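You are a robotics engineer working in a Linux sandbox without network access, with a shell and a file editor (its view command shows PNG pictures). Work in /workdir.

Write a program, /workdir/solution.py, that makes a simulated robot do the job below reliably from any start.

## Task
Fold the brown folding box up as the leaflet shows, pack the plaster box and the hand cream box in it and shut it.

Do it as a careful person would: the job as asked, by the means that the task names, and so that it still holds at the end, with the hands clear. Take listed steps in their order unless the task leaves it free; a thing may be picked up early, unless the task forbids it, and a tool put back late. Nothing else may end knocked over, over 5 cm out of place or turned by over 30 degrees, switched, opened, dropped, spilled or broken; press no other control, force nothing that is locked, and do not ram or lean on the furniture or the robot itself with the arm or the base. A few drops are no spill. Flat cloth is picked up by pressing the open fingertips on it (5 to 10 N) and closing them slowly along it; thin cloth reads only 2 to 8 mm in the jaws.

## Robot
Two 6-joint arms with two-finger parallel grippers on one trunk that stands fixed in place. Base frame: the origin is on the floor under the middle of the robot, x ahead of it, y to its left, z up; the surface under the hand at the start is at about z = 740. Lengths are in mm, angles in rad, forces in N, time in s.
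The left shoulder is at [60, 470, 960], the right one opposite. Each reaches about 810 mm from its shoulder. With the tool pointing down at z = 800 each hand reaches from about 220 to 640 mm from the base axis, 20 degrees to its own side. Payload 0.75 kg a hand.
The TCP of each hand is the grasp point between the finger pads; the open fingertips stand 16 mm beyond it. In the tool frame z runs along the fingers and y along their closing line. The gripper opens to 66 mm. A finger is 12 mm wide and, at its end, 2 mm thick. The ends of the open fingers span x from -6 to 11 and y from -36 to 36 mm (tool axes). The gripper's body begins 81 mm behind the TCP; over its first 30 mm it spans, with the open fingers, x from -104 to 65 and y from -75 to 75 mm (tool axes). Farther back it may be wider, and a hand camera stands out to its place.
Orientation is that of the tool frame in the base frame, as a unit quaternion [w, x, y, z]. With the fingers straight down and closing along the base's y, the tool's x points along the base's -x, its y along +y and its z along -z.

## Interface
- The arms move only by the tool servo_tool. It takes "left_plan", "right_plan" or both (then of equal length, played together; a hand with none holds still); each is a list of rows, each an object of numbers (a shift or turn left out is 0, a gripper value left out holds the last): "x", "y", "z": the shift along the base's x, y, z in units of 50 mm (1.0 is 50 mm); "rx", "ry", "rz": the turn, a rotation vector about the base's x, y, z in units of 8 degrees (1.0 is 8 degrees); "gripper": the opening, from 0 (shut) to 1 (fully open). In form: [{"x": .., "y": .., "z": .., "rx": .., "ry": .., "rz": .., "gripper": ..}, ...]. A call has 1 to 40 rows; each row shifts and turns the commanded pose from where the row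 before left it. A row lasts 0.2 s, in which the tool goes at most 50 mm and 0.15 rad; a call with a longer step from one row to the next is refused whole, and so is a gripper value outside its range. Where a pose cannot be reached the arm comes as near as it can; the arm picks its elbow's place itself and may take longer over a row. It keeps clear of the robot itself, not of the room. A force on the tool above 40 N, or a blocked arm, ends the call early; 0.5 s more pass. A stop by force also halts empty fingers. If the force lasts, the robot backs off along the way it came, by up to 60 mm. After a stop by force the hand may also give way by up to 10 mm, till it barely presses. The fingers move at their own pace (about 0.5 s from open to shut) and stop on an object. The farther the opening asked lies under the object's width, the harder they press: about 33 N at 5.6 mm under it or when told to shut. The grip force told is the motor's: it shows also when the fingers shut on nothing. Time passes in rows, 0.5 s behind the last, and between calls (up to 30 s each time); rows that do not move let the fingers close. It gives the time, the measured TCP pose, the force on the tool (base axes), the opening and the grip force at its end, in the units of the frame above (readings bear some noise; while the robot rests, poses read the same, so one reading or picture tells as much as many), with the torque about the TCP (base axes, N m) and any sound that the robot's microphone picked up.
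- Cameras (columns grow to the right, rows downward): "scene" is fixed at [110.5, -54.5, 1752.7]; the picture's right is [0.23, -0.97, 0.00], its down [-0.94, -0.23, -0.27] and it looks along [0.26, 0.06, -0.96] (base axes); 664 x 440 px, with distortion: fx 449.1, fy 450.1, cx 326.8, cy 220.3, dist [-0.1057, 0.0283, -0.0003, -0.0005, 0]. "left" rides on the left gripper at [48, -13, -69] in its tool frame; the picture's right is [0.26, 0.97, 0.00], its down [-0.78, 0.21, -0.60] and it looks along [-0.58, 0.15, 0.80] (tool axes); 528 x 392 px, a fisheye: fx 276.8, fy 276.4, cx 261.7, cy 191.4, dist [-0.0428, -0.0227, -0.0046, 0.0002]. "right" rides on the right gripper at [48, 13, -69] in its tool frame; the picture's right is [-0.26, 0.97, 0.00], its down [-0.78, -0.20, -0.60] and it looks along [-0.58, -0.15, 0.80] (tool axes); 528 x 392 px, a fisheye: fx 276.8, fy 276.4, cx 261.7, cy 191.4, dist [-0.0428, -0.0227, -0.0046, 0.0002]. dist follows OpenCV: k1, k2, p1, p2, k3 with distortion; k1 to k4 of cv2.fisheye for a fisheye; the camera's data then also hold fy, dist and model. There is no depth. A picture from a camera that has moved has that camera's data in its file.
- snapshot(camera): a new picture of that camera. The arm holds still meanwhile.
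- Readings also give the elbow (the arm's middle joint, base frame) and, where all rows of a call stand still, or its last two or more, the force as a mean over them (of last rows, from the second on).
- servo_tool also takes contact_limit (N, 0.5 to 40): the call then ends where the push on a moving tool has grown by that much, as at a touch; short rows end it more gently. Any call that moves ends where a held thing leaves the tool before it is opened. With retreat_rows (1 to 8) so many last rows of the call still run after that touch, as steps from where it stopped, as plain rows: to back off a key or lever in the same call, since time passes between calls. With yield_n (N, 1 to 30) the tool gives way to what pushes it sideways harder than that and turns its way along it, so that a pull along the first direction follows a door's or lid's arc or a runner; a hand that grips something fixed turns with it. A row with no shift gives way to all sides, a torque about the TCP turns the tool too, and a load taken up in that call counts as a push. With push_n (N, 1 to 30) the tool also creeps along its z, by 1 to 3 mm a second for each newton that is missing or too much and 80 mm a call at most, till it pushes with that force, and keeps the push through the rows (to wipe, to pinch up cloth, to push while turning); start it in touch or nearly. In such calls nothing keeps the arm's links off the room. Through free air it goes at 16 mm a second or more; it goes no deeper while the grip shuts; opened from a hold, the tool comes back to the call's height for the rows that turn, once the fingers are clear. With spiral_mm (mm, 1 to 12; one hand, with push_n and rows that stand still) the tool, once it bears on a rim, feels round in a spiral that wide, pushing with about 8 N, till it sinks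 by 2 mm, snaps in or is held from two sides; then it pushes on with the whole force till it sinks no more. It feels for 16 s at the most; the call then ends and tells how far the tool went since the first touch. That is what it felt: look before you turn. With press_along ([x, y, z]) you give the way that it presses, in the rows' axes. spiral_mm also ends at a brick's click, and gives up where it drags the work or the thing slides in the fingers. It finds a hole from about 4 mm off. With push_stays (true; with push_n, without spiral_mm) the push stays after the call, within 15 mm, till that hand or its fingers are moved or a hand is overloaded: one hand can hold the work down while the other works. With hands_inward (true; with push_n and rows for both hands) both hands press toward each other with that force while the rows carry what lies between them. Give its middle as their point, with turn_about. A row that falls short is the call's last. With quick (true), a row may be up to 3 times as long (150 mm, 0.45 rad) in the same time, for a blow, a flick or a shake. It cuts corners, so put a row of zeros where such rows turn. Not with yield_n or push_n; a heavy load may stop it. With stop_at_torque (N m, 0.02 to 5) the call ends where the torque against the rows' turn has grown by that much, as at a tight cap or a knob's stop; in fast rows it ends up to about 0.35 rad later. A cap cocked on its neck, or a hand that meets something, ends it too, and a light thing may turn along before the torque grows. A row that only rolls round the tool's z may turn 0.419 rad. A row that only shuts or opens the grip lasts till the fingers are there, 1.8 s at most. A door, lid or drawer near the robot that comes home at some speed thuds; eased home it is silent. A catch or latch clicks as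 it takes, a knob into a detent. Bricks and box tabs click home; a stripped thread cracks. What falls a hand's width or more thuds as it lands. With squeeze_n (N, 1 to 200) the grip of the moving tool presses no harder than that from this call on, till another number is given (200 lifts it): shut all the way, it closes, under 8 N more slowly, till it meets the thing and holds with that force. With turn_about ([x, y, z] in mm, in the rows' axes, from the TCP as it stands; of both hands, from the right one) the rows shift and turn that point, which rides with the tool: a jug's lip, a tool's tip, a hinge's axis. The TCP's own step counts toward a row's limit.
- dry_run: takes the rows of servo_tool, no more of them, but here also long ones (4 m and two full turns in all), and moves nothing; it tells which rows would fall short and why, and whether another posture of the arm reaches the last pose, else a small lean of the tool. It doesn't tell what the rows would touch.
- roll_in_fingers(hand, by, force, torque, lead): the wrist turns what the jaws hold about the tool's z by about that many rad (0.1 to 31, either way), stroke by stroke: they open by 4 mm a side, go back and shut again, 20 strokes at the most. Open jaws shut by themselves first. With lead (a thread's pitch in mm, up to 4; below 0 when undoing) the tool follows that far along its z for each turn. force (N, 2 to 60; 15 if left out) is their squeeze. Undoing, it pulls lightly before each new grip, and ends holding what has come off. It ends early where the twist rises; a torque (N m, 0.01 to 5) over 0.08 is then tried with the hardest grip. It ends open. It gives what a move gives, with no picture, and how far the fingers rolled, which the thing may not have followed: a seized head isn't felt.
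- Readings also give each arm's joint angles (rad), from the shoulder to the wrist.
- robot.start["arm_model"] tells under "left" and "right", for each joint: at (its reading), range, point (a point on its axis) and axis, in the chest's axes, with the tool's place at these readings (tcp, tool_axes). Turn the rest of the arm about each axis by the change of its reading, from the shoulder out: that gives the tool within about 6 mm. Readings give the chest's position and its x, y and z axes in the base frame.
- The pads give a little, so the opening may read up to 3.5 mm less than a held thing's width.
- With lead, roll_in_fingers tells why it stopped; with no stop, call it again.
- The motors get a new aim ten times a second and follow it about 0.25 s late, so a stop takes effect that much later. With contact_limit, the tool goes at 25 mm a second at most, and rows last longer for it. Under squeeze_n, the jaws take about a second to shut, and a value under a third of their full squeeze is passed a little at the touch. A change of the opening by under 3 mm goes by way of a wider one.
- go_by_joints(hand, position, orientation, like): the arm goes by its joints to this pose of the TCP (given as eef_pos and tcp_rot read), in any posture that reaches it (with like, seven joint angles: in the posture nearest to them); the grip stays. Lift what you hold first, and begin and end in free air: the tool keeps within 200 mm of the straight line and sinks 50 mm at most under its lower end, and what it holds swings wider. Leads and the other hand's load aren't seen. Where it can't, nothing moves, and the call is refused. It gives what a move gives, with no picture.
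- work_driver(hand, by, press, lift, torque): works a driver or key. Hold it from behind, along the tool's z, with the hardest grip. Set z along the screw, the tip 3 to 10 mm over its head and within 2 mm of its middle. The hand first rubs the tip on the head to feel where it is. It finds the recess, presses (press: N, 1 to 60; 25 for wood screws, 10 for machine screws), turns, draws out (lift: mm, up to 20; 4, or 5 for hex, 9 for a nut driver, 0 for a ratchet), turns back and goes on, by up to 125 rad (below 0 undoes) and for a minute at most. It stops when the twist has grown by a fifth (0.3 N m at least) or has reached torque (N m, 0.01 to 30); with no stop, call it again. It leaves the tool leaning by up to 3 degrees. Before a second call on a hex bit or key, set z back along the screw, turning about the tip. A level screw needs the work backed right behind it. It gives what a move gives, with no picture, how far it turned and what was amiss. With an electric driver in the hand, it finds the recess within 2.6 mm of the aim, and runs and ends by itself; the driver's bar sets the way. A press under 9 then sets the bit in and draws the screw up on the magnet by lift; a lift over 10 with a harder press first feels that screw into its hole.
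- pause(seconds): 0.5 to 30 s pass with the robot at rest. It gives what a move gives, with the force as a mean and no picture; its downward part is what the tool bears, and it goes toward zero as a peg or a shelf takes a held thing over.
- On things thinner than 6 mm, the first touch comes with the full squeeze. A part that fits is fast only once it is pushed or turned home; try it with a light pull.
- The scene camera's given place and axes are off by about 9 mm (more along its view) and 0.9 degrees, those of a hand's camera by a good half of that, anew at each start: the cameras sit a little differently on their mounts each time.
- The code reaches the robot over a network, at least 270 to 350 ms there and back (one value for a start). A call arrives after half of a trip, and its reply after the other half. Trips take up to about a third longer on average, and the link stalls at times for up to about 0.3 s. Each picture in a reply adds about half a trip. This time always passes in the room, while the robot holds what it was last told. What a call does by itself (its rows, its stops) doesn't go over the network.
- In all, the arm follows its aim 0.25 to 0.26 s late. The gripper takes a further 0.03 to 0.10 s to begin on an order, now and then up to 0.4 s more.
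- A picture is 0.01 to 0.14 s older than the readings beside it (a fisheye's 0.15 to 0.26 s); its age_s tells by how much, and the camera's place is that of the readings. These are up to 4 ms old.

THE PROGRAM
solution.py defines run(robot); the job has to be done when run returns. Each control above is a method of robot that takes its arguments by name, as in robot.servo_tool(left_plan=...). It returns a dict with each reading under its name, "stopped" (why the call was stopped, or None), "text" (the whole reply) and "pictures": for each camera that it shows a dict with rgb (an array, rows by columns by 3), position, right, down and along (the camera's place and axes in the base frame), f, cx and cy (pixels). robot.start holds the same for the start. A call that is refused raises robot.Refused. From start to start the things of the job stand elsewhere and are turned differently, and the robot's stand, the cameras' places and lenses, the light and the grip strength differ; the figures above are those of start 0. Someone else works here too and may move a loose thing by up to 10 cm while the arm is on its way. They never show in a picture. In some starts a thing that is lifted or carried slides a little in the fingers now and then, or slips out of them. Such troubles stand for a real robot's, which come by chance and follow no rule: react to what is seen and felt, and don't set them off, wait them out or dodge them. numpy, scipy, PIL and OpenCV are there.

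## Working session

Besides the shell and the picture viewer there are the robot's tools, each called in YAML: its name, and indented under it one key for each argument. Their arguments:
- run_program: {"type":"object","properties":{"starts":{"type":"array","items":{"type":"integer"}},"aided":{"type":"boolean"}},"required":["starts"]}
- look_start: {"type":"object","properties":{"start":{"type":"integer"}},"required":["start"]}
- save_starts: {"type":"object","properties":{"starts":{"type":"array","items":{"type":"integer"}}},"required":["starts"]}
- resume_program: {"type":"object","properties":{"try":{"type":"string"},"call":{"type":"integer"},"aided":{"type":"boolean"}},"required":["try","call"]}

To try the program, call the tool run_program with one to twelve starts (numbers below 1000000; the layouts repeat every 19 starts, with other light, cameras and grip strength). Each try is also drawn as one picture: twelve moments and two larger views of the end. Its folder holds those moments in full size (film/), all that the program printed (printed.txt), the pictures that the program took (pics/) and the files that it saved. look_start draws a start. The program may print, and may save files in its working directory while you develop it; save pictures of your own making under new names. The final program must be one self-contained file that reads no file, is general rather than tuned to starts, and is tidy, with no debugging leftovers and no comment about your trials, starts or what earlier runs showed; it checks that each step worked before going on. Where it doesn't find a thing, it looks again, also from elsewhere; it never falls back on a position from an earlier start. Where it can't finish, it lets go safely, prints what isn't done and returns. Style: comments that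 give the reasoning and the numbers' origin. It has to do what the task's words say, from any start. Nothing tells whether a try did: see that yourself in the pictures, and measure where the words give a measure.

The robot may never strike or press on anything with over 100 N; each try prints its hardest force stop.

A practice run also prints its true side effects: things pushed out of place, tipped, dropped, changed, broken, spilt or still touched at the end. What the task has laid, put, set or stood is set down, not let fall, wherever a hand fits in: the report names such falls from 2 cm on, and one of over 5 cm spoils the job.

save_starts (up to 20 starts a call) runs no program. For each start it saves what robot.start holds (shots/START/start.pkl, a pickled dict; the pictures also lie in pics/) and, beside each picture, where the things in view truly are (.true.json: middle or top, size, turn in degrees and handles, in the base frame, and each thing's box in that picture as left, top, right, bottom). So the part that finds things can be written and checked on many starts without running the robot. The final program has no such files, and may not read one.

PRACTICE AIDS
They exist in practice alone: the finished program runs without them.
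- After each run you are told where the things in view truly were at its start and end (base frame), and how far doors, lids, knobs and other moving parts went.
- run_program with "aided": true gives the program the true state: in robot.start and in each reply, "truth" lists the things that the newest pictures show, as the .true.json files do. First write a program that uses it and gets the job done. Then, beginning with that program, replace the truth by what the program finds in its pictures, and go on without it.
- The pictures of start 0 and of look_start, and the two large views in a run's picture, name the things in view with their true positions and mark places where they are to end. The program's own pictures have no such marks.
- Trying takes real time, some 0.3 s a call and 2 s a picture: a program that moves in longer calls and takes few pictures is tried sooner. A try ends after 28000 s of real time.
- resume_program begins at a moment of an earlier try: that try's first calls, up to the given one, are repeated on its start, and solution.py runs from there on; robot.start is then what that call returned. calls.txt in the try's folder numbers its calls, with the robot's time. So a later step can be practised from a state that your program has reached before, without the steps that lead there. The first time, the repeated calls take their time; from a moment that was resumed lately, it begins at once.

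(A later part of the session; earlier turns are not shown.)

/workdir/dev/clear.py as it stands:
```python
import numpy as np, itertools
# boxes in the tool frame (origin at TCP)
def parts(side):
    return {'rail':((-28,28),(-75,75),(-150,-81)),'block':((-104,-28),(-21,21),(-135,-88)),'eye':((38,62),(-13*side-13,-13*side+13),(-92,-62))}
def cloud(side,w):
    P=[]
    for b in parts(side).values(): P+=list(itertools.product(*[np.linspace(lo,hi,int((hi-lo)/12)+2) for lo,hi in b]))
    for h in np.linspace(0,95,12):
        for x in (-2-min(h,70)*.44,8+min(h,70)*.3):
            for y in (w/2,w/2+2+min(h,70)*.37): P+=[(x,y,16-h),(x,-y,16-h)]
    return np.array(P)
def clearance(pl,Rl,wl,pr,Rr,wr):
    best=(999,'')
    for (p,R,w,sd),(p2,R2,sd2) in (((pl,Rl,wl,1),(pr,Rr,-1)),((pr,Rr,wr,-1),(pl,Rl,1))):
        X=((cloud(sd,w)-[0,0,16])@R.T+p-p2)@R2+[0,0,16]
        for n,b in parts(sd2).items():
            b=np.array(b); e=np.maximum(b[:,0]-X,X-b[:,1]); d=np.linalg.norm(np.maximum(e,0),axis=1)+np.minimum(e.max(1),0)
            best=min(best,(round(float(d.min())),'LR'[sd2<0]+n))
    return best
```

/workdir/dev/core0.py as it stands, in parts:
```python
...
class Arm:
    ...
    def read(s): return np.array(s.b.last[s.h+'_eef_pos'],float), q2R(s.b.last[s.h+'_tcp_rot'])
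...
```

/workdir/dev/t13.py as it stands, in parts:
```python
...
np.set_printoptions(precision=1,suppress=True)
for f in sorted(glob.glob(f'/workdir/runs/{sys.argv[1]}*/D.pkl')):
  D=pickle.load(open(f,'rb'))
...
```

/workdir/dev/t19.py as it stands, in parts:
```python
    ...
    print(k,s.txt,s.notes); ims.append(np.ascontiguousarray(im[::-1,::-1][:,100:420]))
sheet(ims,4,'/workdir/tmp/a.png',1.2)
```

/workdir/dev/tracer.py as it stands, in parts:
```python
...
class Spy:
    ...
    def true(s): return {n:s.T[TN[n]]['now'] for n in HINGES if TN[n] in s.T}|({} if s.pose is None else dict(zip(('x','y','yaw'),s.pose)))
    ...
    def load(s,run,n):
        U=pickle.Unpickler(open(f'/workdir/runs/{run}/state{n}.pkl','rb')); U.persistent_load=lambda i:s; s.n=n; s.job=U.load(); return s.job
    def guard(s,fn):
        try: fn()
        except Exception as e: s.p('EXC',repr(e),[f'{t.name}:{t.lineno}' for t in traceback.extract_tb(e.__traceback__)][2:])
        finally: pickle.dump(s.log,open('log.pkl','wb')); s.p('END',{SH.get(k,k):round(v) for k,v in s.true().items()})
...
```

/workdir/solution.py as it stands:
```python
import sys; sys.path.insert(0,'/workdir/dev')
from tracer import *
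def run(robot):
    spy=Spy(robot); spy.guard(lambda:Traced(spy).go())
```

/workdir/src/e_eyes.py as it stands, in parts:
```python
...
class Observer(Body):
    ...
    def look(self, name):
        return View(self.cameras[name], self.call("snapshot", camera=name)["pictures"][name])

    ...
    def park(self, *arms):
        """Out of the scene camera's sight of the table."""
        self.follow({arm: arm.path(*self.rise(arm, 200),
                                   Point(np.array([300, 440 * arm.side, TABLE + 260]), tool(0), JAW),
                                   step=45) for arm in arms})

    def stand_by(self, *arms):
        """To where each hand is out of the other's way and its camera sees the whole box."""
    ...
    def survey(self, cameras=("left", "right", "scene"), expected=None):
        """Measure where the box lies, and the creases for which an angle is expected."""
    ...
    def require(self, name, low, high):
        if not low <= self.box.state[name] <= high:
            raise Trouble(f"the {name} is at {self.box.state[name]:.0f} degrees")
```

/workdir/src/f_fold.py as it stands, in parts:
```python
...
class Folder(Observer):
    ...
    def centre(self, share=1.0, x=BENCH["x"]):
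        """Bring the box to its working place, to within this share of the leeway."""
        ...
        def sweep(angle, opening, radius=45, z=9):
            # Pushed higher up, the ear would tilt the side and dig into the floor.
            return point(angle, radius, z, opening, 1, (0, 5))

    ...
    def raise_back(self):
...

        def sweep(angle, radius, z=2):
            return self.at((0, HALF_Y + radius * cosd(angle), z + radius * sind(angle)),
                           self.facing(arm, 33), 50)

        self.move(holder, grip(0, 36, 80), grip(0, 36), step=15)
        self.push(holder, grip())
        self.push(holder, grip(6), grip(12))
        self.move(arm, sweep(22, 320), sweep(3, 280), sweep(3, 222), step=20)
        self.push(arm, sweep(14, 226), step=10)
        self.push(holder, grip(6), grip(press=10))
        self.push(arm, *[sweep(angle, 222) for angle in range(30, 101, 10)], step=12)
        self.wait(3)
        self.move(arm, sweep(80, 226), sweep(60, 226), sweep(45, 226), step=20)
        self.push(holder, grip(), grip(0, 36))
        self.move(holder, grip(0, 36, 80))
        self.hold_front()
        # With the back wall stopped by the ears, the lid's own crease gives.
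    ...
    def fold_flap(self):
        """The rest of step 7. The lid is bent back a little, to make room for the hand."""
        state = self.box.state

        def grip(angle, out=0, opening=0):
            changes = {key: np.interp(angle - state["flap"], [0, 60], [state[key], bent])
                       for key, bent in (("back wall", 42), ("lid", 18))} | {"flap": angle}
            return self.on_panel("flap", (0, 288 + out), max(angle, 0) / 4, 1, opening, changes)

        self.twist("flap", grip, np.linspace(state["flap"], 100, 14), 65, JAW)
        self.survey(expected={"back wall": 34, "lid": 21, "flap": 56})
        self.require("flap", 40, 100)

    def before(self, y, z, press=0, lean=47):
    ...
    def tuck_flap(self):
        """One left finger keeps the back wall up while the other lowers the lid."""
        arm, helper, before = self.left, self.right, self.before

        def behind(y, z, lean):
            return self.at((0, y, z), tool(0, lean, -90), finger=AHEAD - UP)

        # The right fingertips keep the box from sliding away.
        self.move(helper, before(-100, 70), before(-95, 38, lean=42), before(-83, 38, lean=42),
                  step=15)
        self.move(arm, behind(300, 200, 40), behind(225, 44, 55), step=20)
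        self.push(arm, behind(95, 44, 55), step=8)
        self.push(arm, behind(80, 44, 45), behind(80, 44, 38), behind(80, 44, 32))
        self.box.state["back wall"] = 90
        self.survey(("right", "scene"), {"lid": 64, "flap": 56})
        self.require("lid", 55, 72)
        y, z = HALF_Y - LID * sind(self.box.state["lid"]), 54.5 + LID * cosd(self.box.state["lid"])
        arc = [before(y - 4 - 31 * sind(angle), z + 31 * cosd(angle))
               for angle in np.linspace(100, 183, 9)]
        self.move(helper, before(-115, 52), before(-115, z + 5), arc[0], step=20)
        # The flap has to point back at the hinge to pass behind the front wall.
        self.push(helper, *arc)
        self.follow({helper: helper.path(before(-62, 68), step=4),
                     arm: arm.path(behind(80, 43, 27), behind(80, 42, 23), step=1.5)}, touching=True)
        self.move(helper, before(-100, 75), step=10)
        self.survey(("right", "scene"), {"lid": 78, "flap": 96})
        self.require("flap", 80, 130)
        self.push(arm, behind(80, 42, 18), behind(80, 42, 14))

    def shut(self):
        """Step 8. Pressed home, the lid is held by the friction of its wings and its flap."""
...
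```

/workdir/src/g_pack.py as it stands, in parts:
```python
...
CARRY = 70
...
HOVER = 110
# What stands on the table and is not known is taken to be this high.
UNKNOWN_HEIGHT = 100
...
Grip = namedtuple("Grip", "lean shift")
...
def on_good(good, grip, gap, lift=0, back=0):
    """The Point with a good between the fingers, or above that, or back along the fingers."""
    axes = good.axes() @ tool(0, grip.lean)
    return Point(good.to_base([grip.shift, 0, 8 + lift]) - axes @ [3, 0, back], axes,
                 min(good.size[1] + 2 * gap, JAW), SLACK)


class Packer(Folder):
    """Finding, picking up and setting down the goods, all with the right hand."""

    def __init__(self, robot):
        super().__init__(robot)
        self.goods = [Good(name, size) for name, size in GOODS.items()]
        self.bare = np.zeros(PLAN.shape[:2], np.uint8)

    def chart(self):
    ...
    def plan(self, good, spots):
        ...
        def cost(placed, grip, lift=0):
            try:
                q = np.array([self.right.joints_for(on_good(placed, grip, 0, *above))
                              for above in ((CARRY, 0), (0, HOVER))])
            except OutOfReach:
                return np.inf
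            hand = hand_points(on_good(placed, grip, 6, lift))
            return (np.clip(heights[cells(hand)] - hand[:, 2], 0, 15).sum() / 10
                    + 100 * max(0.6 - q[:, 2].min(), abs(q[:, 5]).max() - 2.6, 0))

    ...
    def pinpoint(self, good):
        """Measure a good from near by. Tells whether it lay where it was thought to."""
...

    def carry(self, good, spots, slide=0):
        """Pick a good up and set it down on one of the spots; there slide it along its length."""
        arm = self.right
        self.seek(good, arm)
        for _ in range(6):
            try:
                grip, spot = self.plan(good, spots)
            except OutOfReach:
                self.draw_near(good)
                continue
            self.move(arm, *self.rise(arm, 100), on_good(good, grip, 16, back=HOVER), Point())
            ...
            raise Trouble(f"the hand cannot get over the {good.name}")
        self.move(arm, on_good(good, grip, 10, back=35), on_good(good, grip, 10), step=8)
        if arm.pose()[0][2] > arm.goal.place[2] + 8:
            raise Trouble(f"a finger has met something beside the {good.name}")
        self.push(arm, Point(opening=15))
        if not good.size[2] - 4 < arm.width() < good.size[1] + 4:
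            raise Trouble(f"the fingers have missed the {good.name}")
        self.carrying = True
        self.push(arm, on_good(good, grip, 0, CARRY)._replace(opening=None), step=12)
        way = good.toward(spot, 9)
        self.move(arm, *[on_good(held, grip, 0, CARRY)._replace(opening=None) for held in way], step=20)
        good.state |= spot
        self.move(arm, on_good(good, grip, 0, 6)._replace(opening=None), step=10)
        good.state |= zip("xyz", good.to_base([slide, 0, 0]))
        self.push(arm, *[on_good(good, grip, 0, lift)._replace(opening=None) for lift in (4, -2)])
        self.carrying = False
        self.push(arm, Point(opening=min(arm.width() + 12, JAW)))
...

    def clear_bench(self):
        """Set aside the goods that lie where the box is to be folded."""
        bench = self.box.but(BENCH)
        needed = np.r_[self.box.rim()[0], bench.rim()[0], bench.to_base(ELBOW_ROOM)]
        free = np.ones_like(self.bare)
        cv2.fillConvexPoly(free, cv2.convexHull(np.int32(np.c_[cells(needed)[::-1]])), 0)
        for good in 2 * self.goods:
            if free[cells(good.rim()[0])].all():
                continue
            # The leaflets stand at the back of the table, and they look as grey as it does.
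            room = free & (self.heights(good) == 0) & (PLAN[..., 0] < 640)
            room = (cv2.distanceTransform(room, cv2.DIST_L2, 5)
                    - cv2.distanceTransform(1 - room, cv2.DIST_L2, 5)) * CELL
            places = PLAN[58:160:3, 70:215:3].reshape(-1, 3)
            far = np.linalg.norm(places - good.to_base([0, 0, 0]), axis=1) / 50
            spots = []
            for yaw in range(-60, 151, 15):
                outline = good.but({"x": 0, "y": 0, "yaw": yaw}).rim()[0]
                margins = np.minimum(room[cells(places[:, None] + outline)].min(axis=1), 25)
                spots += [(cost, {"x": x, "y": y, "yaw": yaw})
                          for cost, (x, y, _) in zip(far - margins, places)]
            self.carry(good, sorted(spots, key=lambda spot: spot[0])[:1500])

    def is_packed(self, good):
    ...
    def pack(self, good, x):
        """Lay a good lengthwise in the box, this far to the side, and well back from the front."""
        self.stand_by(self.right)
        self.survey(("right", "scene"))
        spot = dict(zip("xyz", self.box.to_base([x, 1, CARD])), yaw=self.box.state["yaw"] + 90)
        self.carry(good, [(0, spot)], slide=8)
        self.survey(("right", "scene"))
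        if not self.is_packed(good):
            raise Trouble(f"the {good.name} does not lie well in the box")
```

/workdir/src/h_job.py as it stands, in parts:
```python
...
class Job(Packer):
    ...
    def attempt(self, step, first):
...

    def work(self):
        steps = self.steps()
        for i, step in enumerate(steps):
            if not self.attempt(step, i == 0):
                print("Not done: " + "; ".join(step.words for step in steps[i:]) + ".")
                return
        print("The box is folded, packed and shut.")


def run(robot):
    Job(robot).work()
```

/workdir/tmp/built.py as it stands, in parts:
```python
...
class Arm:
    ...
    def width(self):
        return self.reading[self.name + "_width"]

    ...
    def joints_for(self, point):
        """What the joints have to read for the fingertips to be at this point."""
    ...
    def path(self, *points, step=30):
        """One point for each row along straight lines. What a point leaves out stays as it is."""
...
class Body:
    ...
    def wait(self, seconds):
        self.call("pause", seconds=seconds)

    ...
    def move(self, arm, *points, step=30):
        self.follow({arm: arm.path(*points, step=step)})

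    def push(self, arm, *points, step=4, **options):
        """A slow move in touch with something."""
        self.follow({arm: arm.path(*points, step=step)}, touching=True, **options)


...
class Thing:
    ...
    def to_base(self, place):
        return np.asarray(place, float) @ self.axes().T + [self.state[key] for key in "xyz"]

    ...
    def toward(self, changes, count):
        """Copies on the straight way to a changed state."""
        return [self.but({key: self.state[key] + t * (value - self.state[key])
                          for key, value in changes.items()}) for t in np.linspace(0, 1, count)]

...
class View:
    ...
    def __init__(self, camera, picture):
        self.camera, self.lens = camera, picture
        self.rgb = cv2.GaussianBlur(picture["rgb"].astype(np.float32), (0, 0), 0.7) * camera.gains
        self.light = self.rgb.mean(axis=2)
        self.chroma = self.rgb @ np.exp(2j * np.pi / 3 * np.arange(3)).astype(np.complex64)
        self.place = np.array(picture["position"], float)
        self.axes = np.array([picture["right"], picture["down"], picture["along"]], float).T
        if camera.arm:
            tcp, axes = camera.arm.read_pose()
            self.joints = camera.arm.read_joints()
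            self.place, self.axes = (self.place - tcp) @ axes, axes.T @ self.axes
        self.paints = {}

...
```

```bash
cd /workdir; python3 - <<'E'
p='src/f_fold.py'; s=open(p).read()
def rep(a,b):
    global s
    assert s.count(a)==1,(s.count(a),a)
    s=s.replace(a,b)
rep('''        self.move(arm, sweep(22, 320), sweep(3, 280), sweep(3, 222), step=20)
''','''        # The edge is now 60 mm up, so the fingers can stay above what lies on the table there.
        self.move(arm, sweep(24, 300), sweep(7, 255), sweep(8, 224), step=15)
''')
rep('''        self.require("flap", 40, 100)
''','''        self.require("flap", 0, 130)
''')
rep('self.require("flap", 80, 130)','self.require("flap", 80, 180)')
open(p,'w').write(s)
E
grep -H -E "pin False|draw_near" runs/0[78]*/log.txt | cut -c1-120 | tail; grep -c "cal err" runs/079*/log.txt runs/081*/log.txt runs/084*/log.txt | sed 's/runs.//; s/.log.txt//' | tr '\n' ' '; for d in runs/084*; do echo -n "$(grep -c 'pry:10[4-9].*' $d/log.txt) $(grep -c slide_tray $d/log.txt) $(grep -c slide_blank $d/log.txt) $(grep -c NEAR $d/log.txt); "; done; echo; grep -h NEAR runs/084*/log.txt | sed -E 's/^[0-9]+ ([a-z_:0-9]+).*(NEAR.*)/\1 \2/' | cut -c1-90 | head; cat dev/build; dev/build; python3 -c "import ast;ast.parse(open('solution.py').read())"; python3 -m pyflakes solution.py 2>&1 | head -3; wc solution.py
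```

```text
runs/079_start23/log.txt:347    pin False [ 2. -6.  0.] 0/78 [8. 8. 8.]
runs/084_start39/log.txt:362    pin False [-7. -8. -2.] 34/60 [0.5 0.3 0.5]
079_start22:2 079_start23:2 079_start24:2 079_start27:2 079_start34:2 079_start36:2 081_start28:2 081_start30:2 081_start31:2 081_start33:2 081_start35:2 081_start37:2 081_start38:2 081_start46:2 084_start37:2 084_start39:2 084_start40:2 084_start44:2 084_start45:2 084_start48:2 084_start50:2 084_start51:2 084_start65:2 0 4 8 2; 0 0 4 2; 0 0 6 0; 0 0 6 2; 0 0 4 2; 0 0 6 0; 0 0 6 2; 0 0 8 0; 0 4 4 0; 
pry:100 NEAR(1, 'Lrail') FS=10
pry:102 NEAR(3, 'Lrail') 
pry:100 NEAR(5, 'Lrail') FS=11
pry:102 NEAR(5, 'Lrail') 
pry:100 NEAR(2, 'Lrail') FS=11 box(392,68,3,0)
pry:102 NEAR(3, 'Lrail') 
pry:100 NEAR(3, 'Lrail') FS=10
pry:102 NEAR(3, 'Lrail') 
pry:100 NEAR(2, 'Lrail') FS=10
pry:102 NEAR(3, 'Lrail') 
#!/usr/bin/env python3
import glob,sys
parts=[]
for f in sorted(glob.glob('/workdir/src/[a-h]_*.py')):
    t=open(f).read()
    if t.startswith('from '): t=t.split('\n',1)[1]
    parts.append(t.strip('\n'))
open(sys.argv[1] if len(sys.argv)>1 else '/workdir/solution.py','w').write('\n\n\n'.join(parts)+'\n')
python3.13: No module named pyflakes
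 1545  8894 73873 solution.py
```

```bash
cd /workdir; A=343 B=352 W=150 dev/lf 079_start23 | head -9; A=358 B=368 W=150 dev/lf 084_start39 | head -10; for d in runs/079* runs/081* runs/084*; do grep -E "(cream|plaster)\(" $d/log.txt | grep -v -E " (carry|shut|tuck_flap|pinpoint):" | sed -E 's/^([0-9]+ [a-z_]+):[0-9]+ .*((cream|plaster)\([^)]*\)).*/\1 \2/' | awk -v d=$(basename $d) '$1>45{print d,$0}'; done | head -30
```

```text
343    seek plas [ 4. -4. -2.]
343    plan plas 40 (25,0) (412,85,92)
344 carry:140 R(67,-302,108) e(-1,2,-1) F(-3,-1,0) 
345    pin True [ 2.9 -4.3 -0.1] 98/98 [0.3 0.3 0.4]
346 carry:142 R(87,-284,51) e(-1,4,1) F(-3,-1,1) plaster(428,-259,11,40,0)
347    pin False [ 2. -6.  0.] 0/78 [8. 8. 8.]
347    plan plas 40 (25,0) (412,85,92)
348 carry:140 R(-5,-375,107) e(0,1,-1) F(3,2,-2) 
349    pin True [ 1.7 -3.9 -0.4] 79/80 [0.4 0.3 0.4]
358    seek plas [-4. -5. -2.]
358    plan plas 36 (25,0) (413,78,92)
359 carry:140 R(70,-344,108) e(0,-1,-1) F(-4,-1,1) 
360    pin True [-4.5 -7.3 -0.1] 77/80 [0.4 0.3 0.5]
361 carry:142 R(92,-329,51) e(-2,1,1) F(-2,-1,2) 
362    pin False [-7. -8. -2.] 34/60 [0.5 0.3 0.5]
362    plan plas 36 (25,0) (413,78,92)
363 carry:140 R(68,-347,108) e(0,-2,-1) F(3,2,0) 
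364    pin True [-4.4 -7.4 -0.2] 90/95 [0.4 0.3 0.4]
365 carry:142 R(94,-331,51) e(0,-1,1) F(-3,-1,2) 
081_start28 420 stand_by plaster(431,69,14,-88,0)
081_start37 439 let_go plaster(430,65,14,-85,0)
081_start37 449 slide_tray plaster(404,83,14,-88,0)
081_start46 382 let_go plaster(425,68,14,92,0)
081_start46 392 slide_tray plaster(411,82,14,90,0)
081_start46 402 let_go plaster(429,67,14,92,0)
081_start46 412 slide_tray plaster(410,83,15,91,0)
081_start46 422 let_go plaster(426,69,14,92,0)
081_start46 432 slide_tray plaster(409,83,14,91,0)
```

```bash
cd /workdir; python3 - <<'E'
p='src/g_pack.py'; s=open(p).read()
def rep(a,b):
    global s
    assert s.count(a)==1,(s.count(a),a)
    s=s.replace(a,b)
rep('''    def carry(self, good, spots, slide=0):
        """Pick a good up and set it down on one of the spots; there slide it along its length."""
''','''    def pick_up(self, good, spots):
        """Lift a good. Gives the grip, and the one of the spots that it was chosen for."""
''')
a=s.index("        self.push(arm, on_good(good, grip, 0, CARRY)._replace(opening=None), step=12)")
b=s.index("    def clear_bench(self):")
s=s[:a]+'''        self.push(arm, holding(good, grip, CARRY), step=12)
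        return grip, spot

    def bring(self, good, grip, spot):
        self.move(self.right, *[holding(held, grip, CARRY) for held in good.toward(spot, 9)], step=20)
        good.state |= spot

    def set_down(self, good, grip, slide=0):
        """Lower the good, slide it this far along its length and see where it has come to lie."""
        arm = self.right
        self.move(arm, holding(good, grip, 6), step=10)
        good.state |= zip("xyz", good.to_base([slide, 0, 0]))
        self.push(arm, holding(good, grip, 4), holding(good, grip, -2))
        self.carrying = False
        self.push(arm, Point(opening=min(arm.width() + 12, JAW)))
        self.move(arm, holding(good, grip, 45), step=10)
        self.move(arm, on_good(good, grip, 16, back=HOVER), Point())
        self.pinpoint(good)

'''+s[b:]
rep('''class Packer(Folder):''','''def holding(good, grip, lift):
    """The same, with the fingers left as they are."""
    return on_good(good, grip, 0, lift)._replace(opening=None)


class Packer(Folder):''')
rep('''            self.carry(good, sorted(spots, key=lambda spot: spot[0])[:1500])
''','''            grip, spot = self.pick_up(good, sorted(spots, key=lambda spot: spot[0])[:1500])
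            self.bring(good, grip, spot)
            self.set_down(good, grip)
''')
a=s.index("        self.stand_by(self.right)\n        self.survey((\"right\", \"scene\"))\n        spot =")
b=s.index("        self.survey((\"right\", \"scene\"))\n        if not self.is_packed")
s=s[:a]+'''        def spot():
            return dict(zip("xyz", self.box.to_base([x, 1, CARD])), yaw=self.box.state["yaw"] + 90)

        self.stand_by(self.right)
        self.survey(("right", "scene"))
        grip, aim = self.pick_up(good, [(0, spot())])
        self.bring(good, grip, aim)
        # Someone may have moved the box meanwhile.
        self.survey(("left", "scene"))
        if any(abs(value - aim[key]) > 8 for key, value in spot().items()):
            self.bring(good, grip, spot())
        self.set_down(good, grip, slide=8)
'''+s[b:]
open(p,'w').write(s)
E
dev/build; cp solution.py tmp/sol_085.py
```

```text
(no output)
```

run_program:
  starts: [59,54,57,60,66,71]

```text
start 59: the program ran to its end; ended at 974 s after 397 calls; force stops 0; side effects: none; picture: runs/085_start59/film.png
truly, at the start (base frame, mm): brown folding box middle [440.0, -8.0, 741.0], turned 11.0 degrees; plaster box middle [527.0, -322.0, 751.0], turned 170.0 degrees; brown folding box inside top [440.0, -6.0, 743.0], turned 11.0 degrees; hand cream box middle [338.0, -326.0, 753.0], turned 142.0 degrees; brown folding box inner wall middle [473.0, -167.0, 741.0], turned to -0.0 degrees (shut 90.0, open 0.0); brown folding box wall top middle [467.0, -138.0, 741.0], turned to -0.0 degrees (shut 90.0, open 0.0); brown folding box left front ear middle [350.0, -131.0, 741.0], turned to -0.0 degrees (shut 90.0, open 0.0); brown folding box front wall middle [461.0, -109.0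, 741.0], turned to -0.0 degrees (shut 90.0, open 0.0); yellow-taped parcel middle [338.0, -535.0, 761.0], turned -93.0 degrees; brown folding box left back ear middle [309.0, 70.0, 741.0], turned to 0.0 degrees (shut 90.0, open 0.0); brown folding box left side middle [329.0, -30.0, 741.0], turned to -0.0 degrees (shut 90.0, open 0.0); brown folding box right front ear middle [571.0, -86.0, 741.0], turned to -0.0 degrees (shut 90.0, open 0.0); brown folding box back wall middle [420.0, 94.0, 741.0], turned to -0.0 degrees (shut 90.0, open 0.0); brown folding box left lid wing middle [299.0, 172.0, 741.0], turned to 0.0 degrees (shut 90.0, open 0.0); brown folding box lid middle [400.0, 190.0, 741.0], turned to 0.0 degrees (shut 90.0, open 0.0); orange-taped parcel middle [338.0, -628.0, 766.0], turned -87.0 degrees
truly, at the end (base frame, mm): brown folding box wall top middle [399.0, -6.0, 795.0], turned to 82.1 degrees (shut 90.0, open 0.0); brown folding box back wall middle [395.0, 145.0, 768.0], turned to 87.7 degrees (shut 90.0, open 0.0); brown folding box front wall middle [399.0, -9.0, 768.0], turned to 89.5 degrees (shut 90.0, open 0.0); brown folding box inner wall middle [399.0, -2.0, 769.0], turned to 97.1 degrees (shut 90.0, open 0.0); brown folding box lid flap middle [399.0, 2.0, 769.0], turned to 86.0 degrees (shut 90.0, open 0.0); brown folding box lid middle [397.0, 75.0, 793.0], turned to 93.8 degrees (shut 90.0, open 0.0); brown folding box left lid wing middle [316.0, 69.0, 772.0], turned to 91.9 degrees (shut 90.0, open 0.0); brown folding box right lid wing middle [478.0, 74.0, 772.0], turned to 92.4 degrees (shut 90.0, open 0.0); brown folding box left side middle [310.0, 65.0, 768.0], turned to 89.5 degrees (shut 90.0, open 0.0); brown folding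 box right side middle [484.0, 70.0, 768.0], turned to 89.5 degrees (shut 90.0, open 0.0); green face cloth middle [457.0, 436.0, 759.0], its own corners [[377.0, 439.0, 744.0], [457.0, 353.0, 743.0], [607.0, 482.0, 743.0], [352.0, 495.0, 744.0]], 41% lying open; leaflet middle [759.0, -26.0, 873.0], turned -76.0 degrees
truly, parts that move: brown folding box inner wall turns from 90 (shut) to 0 (open) degrees: -0 at the start, -1.9 to 107 on the way, 97.1 at the end; brown folding box wall top turns from 90 (shut) to 0 (open) degrees: -0 at the start, -0.3 to 97.9 on the way, 82.1 at the end; brown folding box left front ear turns from 90 (shut) to 0 (open) degrees: -0 at the start, -76 to 150.4 on the way, 89.6 at the end; brown folding box front wall turns from 90 (shut) to 0 (open) degrees: -0 at the start, -0.1 to 90.5 on the way, 89.5 at the end; brown folding box left back ear turns from 90 (shut) to 0 (open) degrees: 0 at the start, -69 to 149.7 on the way, 89.5 at the end; brown folding box left side turns from 90 (shut) to 0 (open) degrees: -0 at the start, -0 to 160.2 on the way, 89.5 at the end; brown folding box right front ear turns from 90 (shut) to 0 (open) degrees: -0 at the start, -76.4 to 151.2 on the way, 89.6 at the end; brown folding box back wall turns from 90 (shut) to 0 (open) degrees: -0 at the start, -4 to 90.5 on the way, 87.7 at the end
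The box is folded, packed and shut.

start 54: the program ran to its end; ended at 944 s after 380 calls; force stops 0; side effects: none; picture: runs/085_start54/film.png
truly, at the start (base frame, mm): brown folding box middle [362.0, 34.0, 741.0], turned 5.0 degrees; plaster box middle [445.0, -274.0, 751.0], turned 85.0 degrees; brown folding box inside top [362.0, 36.0, 743.0], turned 5.0 degrees; hand cream box middle [326.0, -396.0, 753.0], turned -168.0 degrees; brown folding box back wall middle [354.0, 137.0, 741.0], turned to -0.0 degrees (shut 90.0, open 0.0); brown folding box left side middle [249.0, 25.0, 741.0], turned to -0.0 degrees (shut 90.0, open 0.0); brown folding box left back ear middle [241.0, 127.0, 741.0], turned to 0.0 degrees (shut 90.0, open 0.0); brown folding box right side middle [475.0, 43.0, 741.0], turned to -0.0 degrees (shut 90.0, open 0.0); brown folding box front wall middle [370.0, -69.0, 741.0], turned to -0.0 degrees (shut 90.0, open 0.0); brown folding box right back ear middle [467.0, 145.0, 741.0], turned to 0.0 degrees (shut 90.0, open 0.0); brown folding box lid middle [346.0, 235.0, 741.0], turned to 0.0 degrees (shut 90.0, open 0.0); brown folding box left front ear middle [258.0, -77.0, 741.0], turned to -0.0 degrees (shut 90.0, open 0.0); brown folding box wall top middle [373.0, -99.0, 741.0], turned to -0.0 degrees (shut 90.0, open 0.0); yellow-taped parcel middle [338.0, -485.0, 761.0], turned -93.0 degrees; brown folding box right front ear middle [483.0, -59.0, 741.0], turned to -0.0 degrees (shut 90.0, open 0.0); brown folding box left lid wing middle [244.0, 230.0, 741.0], turned to 0.0 degrees (shut 90.0, open 0.0)
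truly, at the end (base frame, mm): brown folding box wall top middle [392.0, 0.0, 795.0], turned to 82.7 degrees (shut 90.0, open 0.0); brown folding box front wall middle [393.0, -4.0, 768.0], turned to 89.5 degrees (shut 90.0, open 0.0); brown folding box back wall middle [381.0, 150.0, 768.0], turned to 87.7 degrees (shut 90.0, open 0.0); brown folding box inner wall middle [392.0, 3.0, 769.0], turned to 96.5 degrees (shut 90.0, open 0.0); brown folding box lid flap middle [392.0, 8.0, 769.0], turned to 86.0 degrees (shut 90.0, open 0.0); brown folding box lid middle [386.0, 80.0, 793.0], turned to 93.8 degrees (shut 90.0, open 0.0); brown folding box left lid wing middle [306.0, 71.0, 772.0], turned to 92.7 degrees (shut 90.0, open 0.0); brown folding box right lid wing middle [467.0, 84.0, 772.0], turned to 92.3 degrees (shut 90.0, open 0.0); brown folding box left side middle [300.0, 66.0, 768.0], turned to 90.1 degrees (shut 90.0, open 0.0); brown folding box right side middle [473.0, 80.0, 768.0], turned to 90.1 degrees (shut 90.0, open 0.0); green face cloth middle [458.0, 483.0, 758.0], its own corners [[379.0, 485.0, 745.0], [461.0, 415.0, 743.0], [606.0, 530.0, 743.0], [356.0, 532.0, 743.0]], 39% lying open; leaflet middle [788.0, 51.0, 873.0], turned -94.0 degrees; yellow-taped parcel middle [338.0, -485.0, 761.0], turned -93.0 degrees
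truly, parts that move: brown folding box back wall turns from 90 (shut) to 0 (open) degrees: -0 at the start, -1.7 to 90.5 on the way, 87.7 at the end; brown folding box left side turns from 90 (shut) to 0 (open) degrees: -0 at the start, -0 to 160.2 on the way, 90.1 at the end; brown folding box left back ear turns from 90 (shut) to 0 (open) degrees: 0 at the start, -69.7 to 149 on the way, 89.5 at the end; brown folding box right side turns from 90 (shut) to 0 (open) degrees: -0 at the start, -0 to 160.2 on the way, 90.1 at the end; brown folding box front wall turns from 90 (shut) to 0 (open) degrees: -0 at the start, -0 to 90.5 on the way, 89.5 at the end; brown folding box right back ear turns from 90 (shut) to 0 (open) degrees: 0 at the start, -71 to 150.6 on the way, 89.5 at the end; brown folding box lid turns from 90 (shut) to 0 (open) degrees: 0 at the start, -0.5 to 93.8 on the way, 93.8 at the end; brown folding box left front ear turns from 90 (shut) to 0 (open) degrees: -0 at the start, -76.2 to 147.8 on the way, 89.6 at the end
The box is folded, packed and shut.

start 57: the program ran to its end; ended at 949 s after 399 calls; force stops 0; side effects: none; picture: runs/085_start57/film.png
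truly, at the start (base frame, mm): brown folding box middle [420.0, 70.0, 741.0], turned 11.0 degrees; plaster box middle [569.0, -234.0, 751.0], turned 139.0 degrees; brown folding box inside top [420.0, 72.0, 743.0], turned 11.0 degrees; hand cream box middle [347.0, -199.0, 753.0], turned -101.0 degrees; red-taped parcel middle [338.0, -714.0, 765.0], turned -88.0 degrees; green-taped parcel middle [338.0, -807.0, 768.0], turned -89.0 degrees; purple-taped parcel middle [338.0, -621.0, 763.0], turned -91.0 degrees; orange-taped parcel middle [338.0, -528.0, 766.0], turned -87.0 degrees; brown folding box left back ear middle [290.0, 149.0, 741.0], turned to 0.0 degrees (shut 90.0, open 0.0); brown folding box left side middle [309.0, 48.0, 741.0], turned to -0.0 degrees (shut 90.0, open 0.0); brown folding box back wall middle [400.0, 172.0, 741.0], turned to -0.0 degrees (shut 90.0, open 0.0); route basket middle [515.0, -620.0, 787.0], turned -90.0 degrees; brown folding box left lid wing middle [280.0, 251.0, 741.0], turned to 0.0 degrees (shut 90.0, open 0.0); brown folding box lid middle [381.0, 268.0, 741.0], turned to 0.0 degrees (shut 90.0, open 0.0); brown folding box left front ear middle [329.0, -52.0, 741.0], turned to -0.0 degrees (shut 90.0, open 0.0); brown folding box front wall middle [440.0, -31.0, 741.0], turned to -0.0 degrees (shut 90.0, open 0.0)
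truly, at the end (base frame, mm): brown folding box wall top middle [395.0, 3.0, 795.0], turned to 81.6 degrees (shut 90.0, open 0.0); brown folding box back wall middle [394.0, 154.0, 768.0], turned to 87.7 degrees (shut 90.0, open 0.0); brown folding box front wall middle [395.0, -1.0, 768.0], turned to 89.5 degrees (shut 90.0, open 0.0); brown folding box inner wall middle [395.0, 7.0, 769.0], turned to 97.5 degrees (shut 90.0, open 0.0); brown folding box lid flap middle [395.0, 11.0, 768.0], turned to 85.9 degrees (shut 90.0, open 0.0); brown folding box lid middle [394.0, 83.0, 792.0], turned to 93.9 degrees (shut 90.0, open 0.0); brown folding box left lid wing middle [313.0, 80.0, 772.0], turned to 92.1 degrees (shut 90.0, open 0.0); brown folding box right lid wing middle [475.0, 82.0, 772.0], turned to 92.6 degrees (shut 90.0, open 0.0); brown folding box left side middle [308.0, 75.0, 768.0], turned to 90.1 degrees (shut 90.0, open 0.0); brown folding box right side middle [481.0, 77.0, 768.0], turned to 90.1 degrees (shut 90.0, open 0.0); green face cloth middle [458.0, 533.0, 758.0], its own corners [[379.0, 536.0, 745.0], [461.0, 465.0, 743.0], [606.0, 580.0, 743.0], [356.0, 582.0, 743.0]], 39% lying open; leaflet middle [736.0, 92.0, 873.0], turned -84.0 degrees; yellow-taped parcel middle [338.0, -435.0, 761.0], turned -93.0 degrees
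truly, parts that move: brown folding box left back ear turns from 90 (shut) to 0 (open) degrees: 0 at the start, -70 to 153.5 on the way, 89.5 at the end; brown folding box left side turns from 90 (shut) to 0 (open) degrees: -0 at the start, -0 to 160.3 on the way, 90.1 at the end; brown folding box back wall turns from 90 (shut) to 0 (open) degrees: -0 at the start, -1.6 to 90.5 on the way, 87.7 at the end; brown folding box left lid wing turns from 90 (shut) to 0 (open) degrees: 0 at the start, -1.1 to 154.7 on the way, 92.1 at the end; brown folding box lid turns from 90 (shut) to 0 (open) degrees: 0 at the start, -0.5 to 93.9 on the way, 93.9 at the end; brown folding box left front ear turns from 90 (shut) to 0 (open) degrees: -0 at the start, -76.5 to 149.6 on the way, 89.6 at the end; brown folding box front wall turns from 90 (shut) to 0 (open) degrees: -0 at the start, -0 to 90.5 on the way, 89.5 at the end; brown folding box lid flap turns from 90 (shut) to 0 (open) degrees: 0 at the start, -64.8 to 116.1 on the way, 85.9 at the end
The box is folded, packed and shut.

start 60: the program ran to its end; ended at 969 s after 388 calls; force stops 0; side effects: none; picture: runs/085_start60/film.png
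truly, at the start (base frame, mm): brown folding box middle [420.0, 142.0, 741.0], turned -2.0 degrees; plaster box middle [514.0, -264.0, 751.0], turned -161.0 degrees; brown folding box inside top [420.0, 143.0, 743.0], turned -2.0 degrees; hand cream box middle [370.0, -257.0, 753.0], turned 52.0 degrees; yellow-taped parcel middle [338.0, -385.0, 761.0], turned -93.0 degrees; brown folding box left front ear middle [304.0, 42.0, 741.0], turned to -0.0 degrees (shut 90.0, open 0.0); brown folding box left side middle [307.0, 145.0, 741.0], turned to -0.0 degrees (shut 90.0, open 0.0); orange-taped parcel middle [338.0, -478.0, 766.0], turned -87.0 degrees; brown folding box front wall middle [417.0, 38.0, 741.0], turned to -0.0 degrees (shut 90.0, open 0.0); brown folding box left back ear middle [310.0, 247.0, 741.0], turned to 0.0 degrees (shut 90.0, open 0.0); brown folding box wall top middle [416.0, 9.0, 741.0], turned to -0.0 degrees (shut 90.0, open 0.0); brown folding box inner wall middle [416.0, -21.0, 741.0], turned to -0.0 degrees (shut 90.0, open 0.0); brown folding box back wall middle [423.0, 245.0, 741.0], turned to -0.0 degrees (shut 90.0, open 0.0); route basket middle [515.0, -570.0, 787.0], turned -90.0 degrees; purple-taped parcel middle [338.0, -571.0, 763.0], turned -91.0 degrees; brown folding box left lid wing middle [324.0, 349.0, 741.0], turned to 0.0 degrees (shut 90.0, open 0.0)
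truly, at the end (base frame, mm): brown folding box wall top middle [386.0, -5.0, 794.0], turned to 94.8 degrees (shut 90.0, open 0.0); brown folding box front wall middle [386.0, -8.0, 768.0], turned to 89.5 degrees (shut 90.0, open 0.0); brown folding box back wall middle [382.0, 146.0, 768.0], turned to 87.8 degrees (shut 90.0, open 0.0); brown folding box inner wall middle [386.0, -1.0, 768.0], turned to 84.4 degrees (shut 90.0, open 0.0); brown folding box lid flap middle [385.0, 4.0, 767.0], turned to 85.4 degrees (shut 90.0, open 0.0); brown folding box lid middle [384.0, 76.0, 792.0], turned to 94.3 degrees (shut 90.0, open 0.0); brown folding box right lid wing middle [465.0, 75.0, 772.0], turned to 92.5 degrees (shut 90.0, open 0.0); brown folding box left lid wing middle [303.0, 71.0, 772.0], turned to 92.2 degrees (shut 90.0, open 0.0); brown folding box left side middle [298.0, 67.0, 768.0], turned to 90.2 degrees (shut 90.0, open 0.0); brown folding box right side middle [470.0, 71.0, 768.0], turned to 90.2 degrees (shut 90.0, open 0.0); yellow-taped parcel middle [338.0, -385.0, 761.0], turned -93.0 degrees; leaflet middle [764.0, 83.0, 873.0], turned -104.0 degrees; green face cloth middle [458.0, 583.0, 758.0], its own corners [[379.0, 585.0, 745.0], [461.0, 515.0, 743.0], [606.0, 630.0, 743.0], [356.0, 632.0, 743.0]], 39% lying open; orange-taped parcel middle [338.0, -478.0, 766.0], turned -87.0 degrees
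truly, parts that move: brown folding box left front ear turns from 90 (shut) to 0 (open) degrees: -0 at the start, -77.5 to 150.1 on the way, 89.6 at the end; brown folding box left side turns from 90 (shut) to 0 (open) degrees: -0 at the start, -0 to 160.6 on the way, 90.2 at the end; brown folding box front wall turns from 90 (shut) to 0 (open) degrees: -0 at the start, -0 to 90.6 on the way, 89.5 at the end; brown folding box left back ear turns from 90 (shut) to 0 (open) degrees: 0 at the start, -71 to 150.1 on the way, 89.5 at the end; brown folding box wall top turns from 90 (shut) to 0 (open) degrees: -0 at the start, -0.1 to 97.6 on the way, 94.8 at the end; brown folding box inner wall turns from 90 (shut) to 0 (open) degrees: -0 at the start, -1.6 to 109.4 on the way, 84.4 at the end; brown folding box back wall turns from 90 (shut) to 0 (open) degrees: -0 at the start, -1.8 to 90.5 on the way, 87.8 at the end; brown folding box left lid wing turns from 90 (shut) to 0 (open) degrees: 0 at the start, -0.2 to 155.5 on the way, 92.2 at the end
The box is folded, packed and shut.

start 66: the program ran to its end; ended at 979 s after 409 calls; force stops 0; side effects: none; picture: runs/085_start66/film.png
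truly, at the start (base frame, mm): brown folding box middle [422.0, 66.0, 741.0], turned 4.0 degrees; plaster box middle [495.0, -320.0, 751.0], turned -171.0 degrees; brown folding box inside top [422.0, 68.0, 743.0], turned 4.0 degrees; hand cream box middle [576.0, -211.0, 753.0], turned 147.0 degrees; brown folding box left side middle [309.0, 59.0, 741.0], turned to -0.0 degrees (shut 90.0, open 0.0); brown folding box left back ear middle [302.0, 161.0, 741.0], turned to 0.0 degrees (shut 90.0, open 0.0); brown folding box back wall middle [415.0, 169.0, 741.0], turned to -0.0 degrees (shut 90.0, open 0.0); brown folding box left front ear middle [316.0, -44.0, 741.0], turned to -0.0 degrees (shut 90.0, open 0.0); brown folding box front wall middle [428.0, -37.0, 741.0], turned to -0.0 degrees (shut 90.0, open 0.0); yellow-taped parcel middle [388.0, -435.0, 761.0], turned -93.0 degrees; brown folding box wall top middle [430.0, -67.0, 741.0], turned to -0.0 degrees (shut 90.0, open 0.0); brown folding box left lid wing middle [307.0, 263.0, 741.0], turned to 0.0 degrees (shut 90.0, open 0.0); brown folding box right side middle [535.0, 73.0, 741.0], turned to -0.0 degrees (shut 90.0, open 0.0); brown folding box lid middle [409.0, 267.0, 741.0], turned to 0.0 degrees (shut 90.0, open 0.0); brown folding box inner wall middle [432.0, -96.0, 741.0], turned to -0.0 degrees (shut 90.0, open 0.0); brown folding box right back ear middle [528.0, 175.0, 741.0], turned to 0.0 degrees (shut 90.0, open 0.0)
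truly, at the end (base frame, mm): brown folding box wall top middle [397.0, 4.0, 795.0], turned to 81.8 degrees (shut 90.0, open 0.0); brown folding box front wall middle [397.0, 1.0, 768.0], turned to 89.5 degrees (shut 90.0, open 0.0); brown folding box back wall middle [387.0, 155.0, 768.0], turned to 87.7 degrees (shut 90.0, open 0.0); brown folding box inner wall middle [397.0, 8.0, 769.0], turned to 97.3 degrees (shut 90.0, open 0.0); brown folding box lid flap middle [396.0, 12.0, 767.0], turned to 85.5 degrees (shut 90.0, open 0.0); brown folding box lid middle [392.0, 84.0, 792.0], turned to 94.3 degrees (shut 90.0, open 0.0); brown folding box left lid wing middle [311.0, 76.0, 772.0], turned to 92.1 degrees (shut 90.0, open 0.0); brown folding box right lid wing middle [473.0, 87.0, 772.0], turned to 92.0 degrees (shut 90.0, open 0.0); brown folding box left side middle [306.0, 72.0, 768.0], turned to 90.2 degrees (shut 90.0, open 0.0); brown folding box right side middle [478.0, 83.0, 768.0], turned to 90.2 degrees (shut 90.0, open 0.0); green face cloth middle [508.0, 533.0, 758.0], its own corners [[429.0, 535.0, 745.0], [511.0, 465.0, 743.0], [656.0, 580.0, 743.0], [406.0, 582.0, 743.0]], 39% lying open; leaflet middle [765.0, 157.0, 873.0], turned -93.0 degrees; yellow-taped parcel middle [388.0, -435.0, 761.0], turned -93.0 degrees
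truly, parts that move: brown folding box left side turns from 90 (shut) to 0 (open) degrees: -0 at the start, -0 to 160.6 on the way, 90.2 at the end; brown folding box left back ear turns from 90 (shut) to 0 (open) degrees: 0 at the start, -71.8 to 149.2 on the way, 89.5 at the end; brown folding box back wall turns from 90 (shut) to 0 (open) degrees: -0 at the start, -1.7 to 90.5 on the way, 87.7 at the end; brown folding box left front ear turns from 90 (shut) to 0 (open) degrees: -0 at the start, -77.4 to 149.7 on the way, 89.6 at the end; brown folding box front wall turns from 90 (shut) to 0 (open) degrees: -0 at the start, -0 to 90.6 on the way, 89.5 at the end; brown folding box wall top turns from 90 (shut) to 0 (open) degrees: -0 at the start, -0.1 to 97.5 on the way, 81.8 at the end; brown folding box left lid wing turns from 90 (shut) to 0 (open) degrees: 0 at the start, 0 to 155.3 on the way, 92.1 at the end; brown folding box right side turns from 90 (shut) to 0 (open) degrees: -0 at the start, -0 to 160.8 on the way, 90.2 at the end
Trying to pack the plaster box: the right hand cannot reach [418.  93. 756.].
The box is folded, packed and shut.

start 71: the program ran to its end; ended at 932 s after 392 calls; force stops 0; side effects: none; picture: runs/085_start71/film.png
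truly, at the start (base frame, mm): brown folding box middle [420.0, 68.0, 741.0], turned -14.0 degrees; plaster box middle [548.0, -192.0, 751.0], turned 93.0 degrees; brown folding box inside top [421.0, 70.0, 743.0], turned -14.0 degrees; hand cream box middle [367.0, -225.0, 753.0], turned -145.0 degrees; yellow-taped parcel middle [388.0, -335.0, 761.0], turned -93.0 degrees; brown folding box inner wall middle [381.0, -89.0, 741.0], turned to -0.0 degrees (shut 90.0, open 0.0); brown folding box wall top middle [388.0, -61.0, 741.0], turned to -0.0 degrees (shut 90.0, open 0.0); brown folding box front wall middle [395.0, -32.0, 741.0], turned to -0.0 degrees (shut 90.0, open 0.0); brown folding box left side middle [310.0, 96.0, 741.0], turned to -0.0 degrees (shut 90.0, open 0.0); brown folding box right front ear middle [505.0, -59.0, 741.0], turned to -0.0 degrees (shut 90.0, open 0.0); orange-taped parcel middle [388.0, -428.0, 766.0], turned -87.0 degrees; brown folding box left back ear middle [336.0, 195.0, 741.0], turned to 0.0 degrees (shut 90.0, open 0.0); brown folding box left front ear middle [286.0, -3.0, 741.0], turned to -0.0 degrees (shut 90.0, open 0.0); brown folding box back wall middle [445.0, 169.0, 741.0], turned to -0.0 degrees (shut 90.0, open 0.0); brown folding box left lid wing middle [371.0, 292.0, 741.0], turned to 0.0 degrees (shut 90.0, open 0.0); brown folding box lid middle [469.0, 264.0, 741.0], turned to 0.0 degrees (shut 90.0, open 0.0)
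truly, at the end (base frame, mm): brown folding box wall top middle [389.0, -2.0, 795.0], turned to 87.6 degrees (shut 90.0, open 0.0); brown folding box back wall middle [385.0, 150.0, 768.0], turned to 87.7 degrees (shut 90.0, open 0.0); brown folding box front wall middle [389.0, -5.0, 768.0], turned to 89.5 degrees (shut 90.0, open 0.0); brown folding box inner wall middle [389.0, 2.0, 769.0], turned to 91.6 degrees (shut 90.0, open 0.0); brown folding box lid flap middle [389.0, 7.0, 768.0], turned to 85.7 degrees (shut 90.0, open 0.0); brown folding box lid middle [387.0, 79.0, 792.0], turned to 94.0 degrees (shut 90.0, open 0.0); brown folding box right lid wing middle [468.0, 78.0, 772.0], turned to 92.7 degrees (shut 90.0, open 0.0); brown folding box left lid wing middle [306.0, 74.0, 772.0], turned to 92.6 degrees (shut 90.0, open 0.0); brown folding box left side middle [301.0, 70.0, 768.0], turned to 90.1 degrees (shut 90.0, open 0.0); brown folding box right side middle [474.0, 74.0, 768.0], turned to 90.2 degrees (shut 90.0, open 0.0); yellow-taped parcel middle [388.0, -335.0, 761.0], turned -93.0 degrees; leaflet middle [754.0, 92.0, 873.0], turned -93.0 degrees; orange-taped parcel middle [388.0, -428.0, 766.0], turned -87.0 degrees
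truly, parts that move: brown folding box inner wall turns from 90 (shut) to 0 (open) degrees: -0 at the start, -3.3 to 108.6 on the way, 91.6 at the end; brown folding box wall top turns from 90 (shut) to 0 (open) degrees: -0 at the start, -0.5 to 97.7 on the way, 87.6 at the end; brown folding box front wall turns from 90 (shut) to 0 (open) degrees: -0 at the start, -0 to 90.5 on the way, 89.5 at the end; brown folding box left side turns from 90 (shut) to 0 (open) degrees: -0 at the start, -0 to 160.4 on the way, 90.1 at the end; brown folding box right front ear turns from 90 (shut) to 0 (open) degrees: -0 at the start, -76.4 to 149.3 on the way, 89.6 at the end; brown folding box left back ear turns from 90 (shut) to 0 (open) degrees: 0 at the start, -70.1 to 151.3 on the way, 89.5 at the end; brown folding box left front ear turns from 90 (shut) to 0 (open) degrees: -0 at the start, -76.5 to 147.2 on the way, 89.6 at the end; brown folding box back wall turns from 90 (shut) to 0 (open) degrees: -0 at the start, -1.5 to 90.5 on the way, 87.7 at the end
The box is folded, packed and shut.
```

```bash
cd /workdir; python3 - <<'E'
p='src/g_pack.py'; s=open(p).read()
def rep(a,b):
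    global s
    assert s.count(a)==1,(s.count(a),a)
    s=s.replace(a,b)
rep('''            try:
                q = np.array([self.right.joints_for(on_good(placed, grip, 0, *above))
                              for above in ((CARRY, 0), (0, HOVER))])
''','''            points = (on_good(placed, grip, 0, CARRY), on_good(placed, grip, 0, back=HOVER),
                      on_good(placed, Grip(grip.lean, grip.shift + SLIDE), 0))
            try:
                q = np.array([self.right.joints_for(point) for point in points])
''')
rep('''# What stands on the table and is not known''','''# In the box, goods come down clear of the raised lid and are then slid this far toward it.
SLIDE = 8
# What stands on the table and is not known''')
rep("self.set_down(good, grip, slide=8)","self.set_down(good, grip, SLIDE)")
open(p,'w').write(s)
E
ls runs/085_start66/pics | tail -22 | grep png | tr '\n' ' '; cat > dev/packed.py <<'E'
"""packed.py RUN : for each try the packed open box (hand camera) and the end (scene camera) -> tmp/a.png"""
import glob,sys,cv2,json,numpy as np
T=[]
for d in sorted(glob.glob(f'/workdir/runs/{sys.argv[1]}*')):
    S=sorted(glob.glob(d+'/pics/*_scene.png'))
    col=[]
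    for f in (S[-4],S[-1]):
        j=json.load(open(f[:-4]+'.json')); im=cv2.imread(f)
        v=(np.array([388,80,780])-j['position'])@np.array([j['right'],j['down'],j['along']]).T
        c=(j['cx']+j['f']*v[0]/v[2],j['cy']+j['f']*v[1]/v[2]); h=int(j['f']*160/v[2])
        col.append(cv2.resize(cv2.getRectSubPix(im,(2*h,2*h),c),(200,200),interpolation=cv2.INTER_CUBIC))
    t=np.vstack(col); cv2.putText(t,d.split('start')[1],(3,16),0,0.55,(0,255,255),2); T.append(t)
while len(T)%6 and len(T)>6: T.append(T[0]*0)
cv2.imwrite('/workdir/tmp/a.png',np.vstack([np.hstack(T[i:i+6]) for i in range(0,len(T),6)]))
E
python3 dev/packed.py 085
```

```text
413_scene.png 419_right.png 420_right.png 421_scene.png 426_right.png 427_scene.png 432_right.png 433_scene.png 440_left.png 441_right.png 442_scene.png 
```

View /workdir/tmp/a.png

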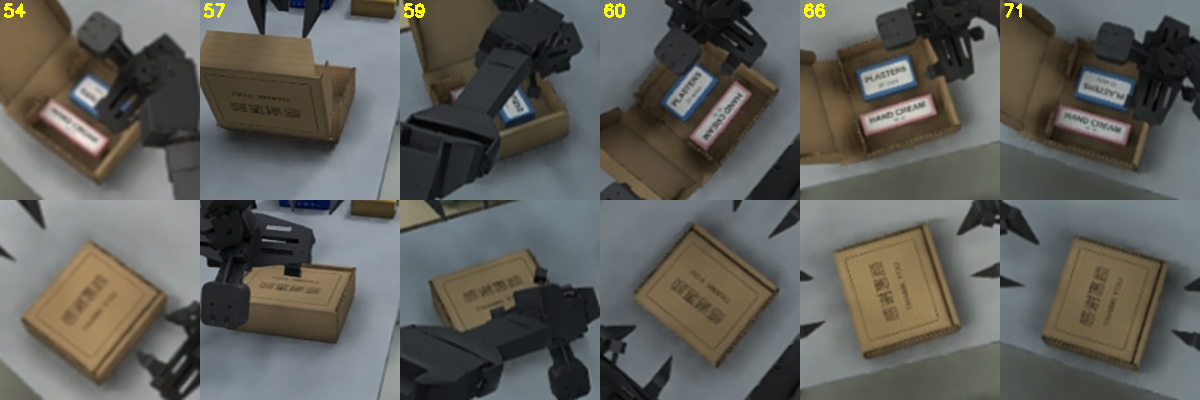

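```bash
cd /workdir; python3 - <<'E'
p='src/h_job.py'; s=open(p).read()
a=s.index('    def work(self):'); b=s.index('def run(robot):')
s=s[:a]+'''    def work(self):
        steps = self.steps()
        for i, step in enumerate(steps):
            if not self.attempt(step, i == 0):
                print("Not done: " + "; ".join(step.words for step in steps[i:]) + ".")
                break
        else:
            print("The box is folded, packed and shut.")
        with contextlib.suppress(Trouble):
            self.park(*self.arms)


'''+s[b:]
open(p,'w').write(s)
E
cat tmp/sol_res.py; cat > solution.py <<'E'
import sys; sys.path.insert(0,'/workdir/dev')
from tracer import *
def run(robot):
    spy=Spy(robot); j=spy.load('084_start44',380)
    def f():
        for _ in range(4): j.wait(30); j.look('scene'); spy.p('lid',spy.true()['lid'],spy.true()['back wall'])
        st=j.steps()[-1]
        j.survey(expected={name: j.box.state[name] for name in st.creases}); j.centre(); j.shut(); j.park(*j.arms)
        j.wait(30); j.look('scene'); spy.p('lid',spy.true()['lid'])
    spy.guard(f)
E
```

```text
import sys; sys.path[:0]=['/workdir/dev']
from tracer import *
def run(robot):
    spy=Spy(robot); spy.guard(lambda:spy.load(RUN,N).go(FIRST,LASTSTEP))
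```

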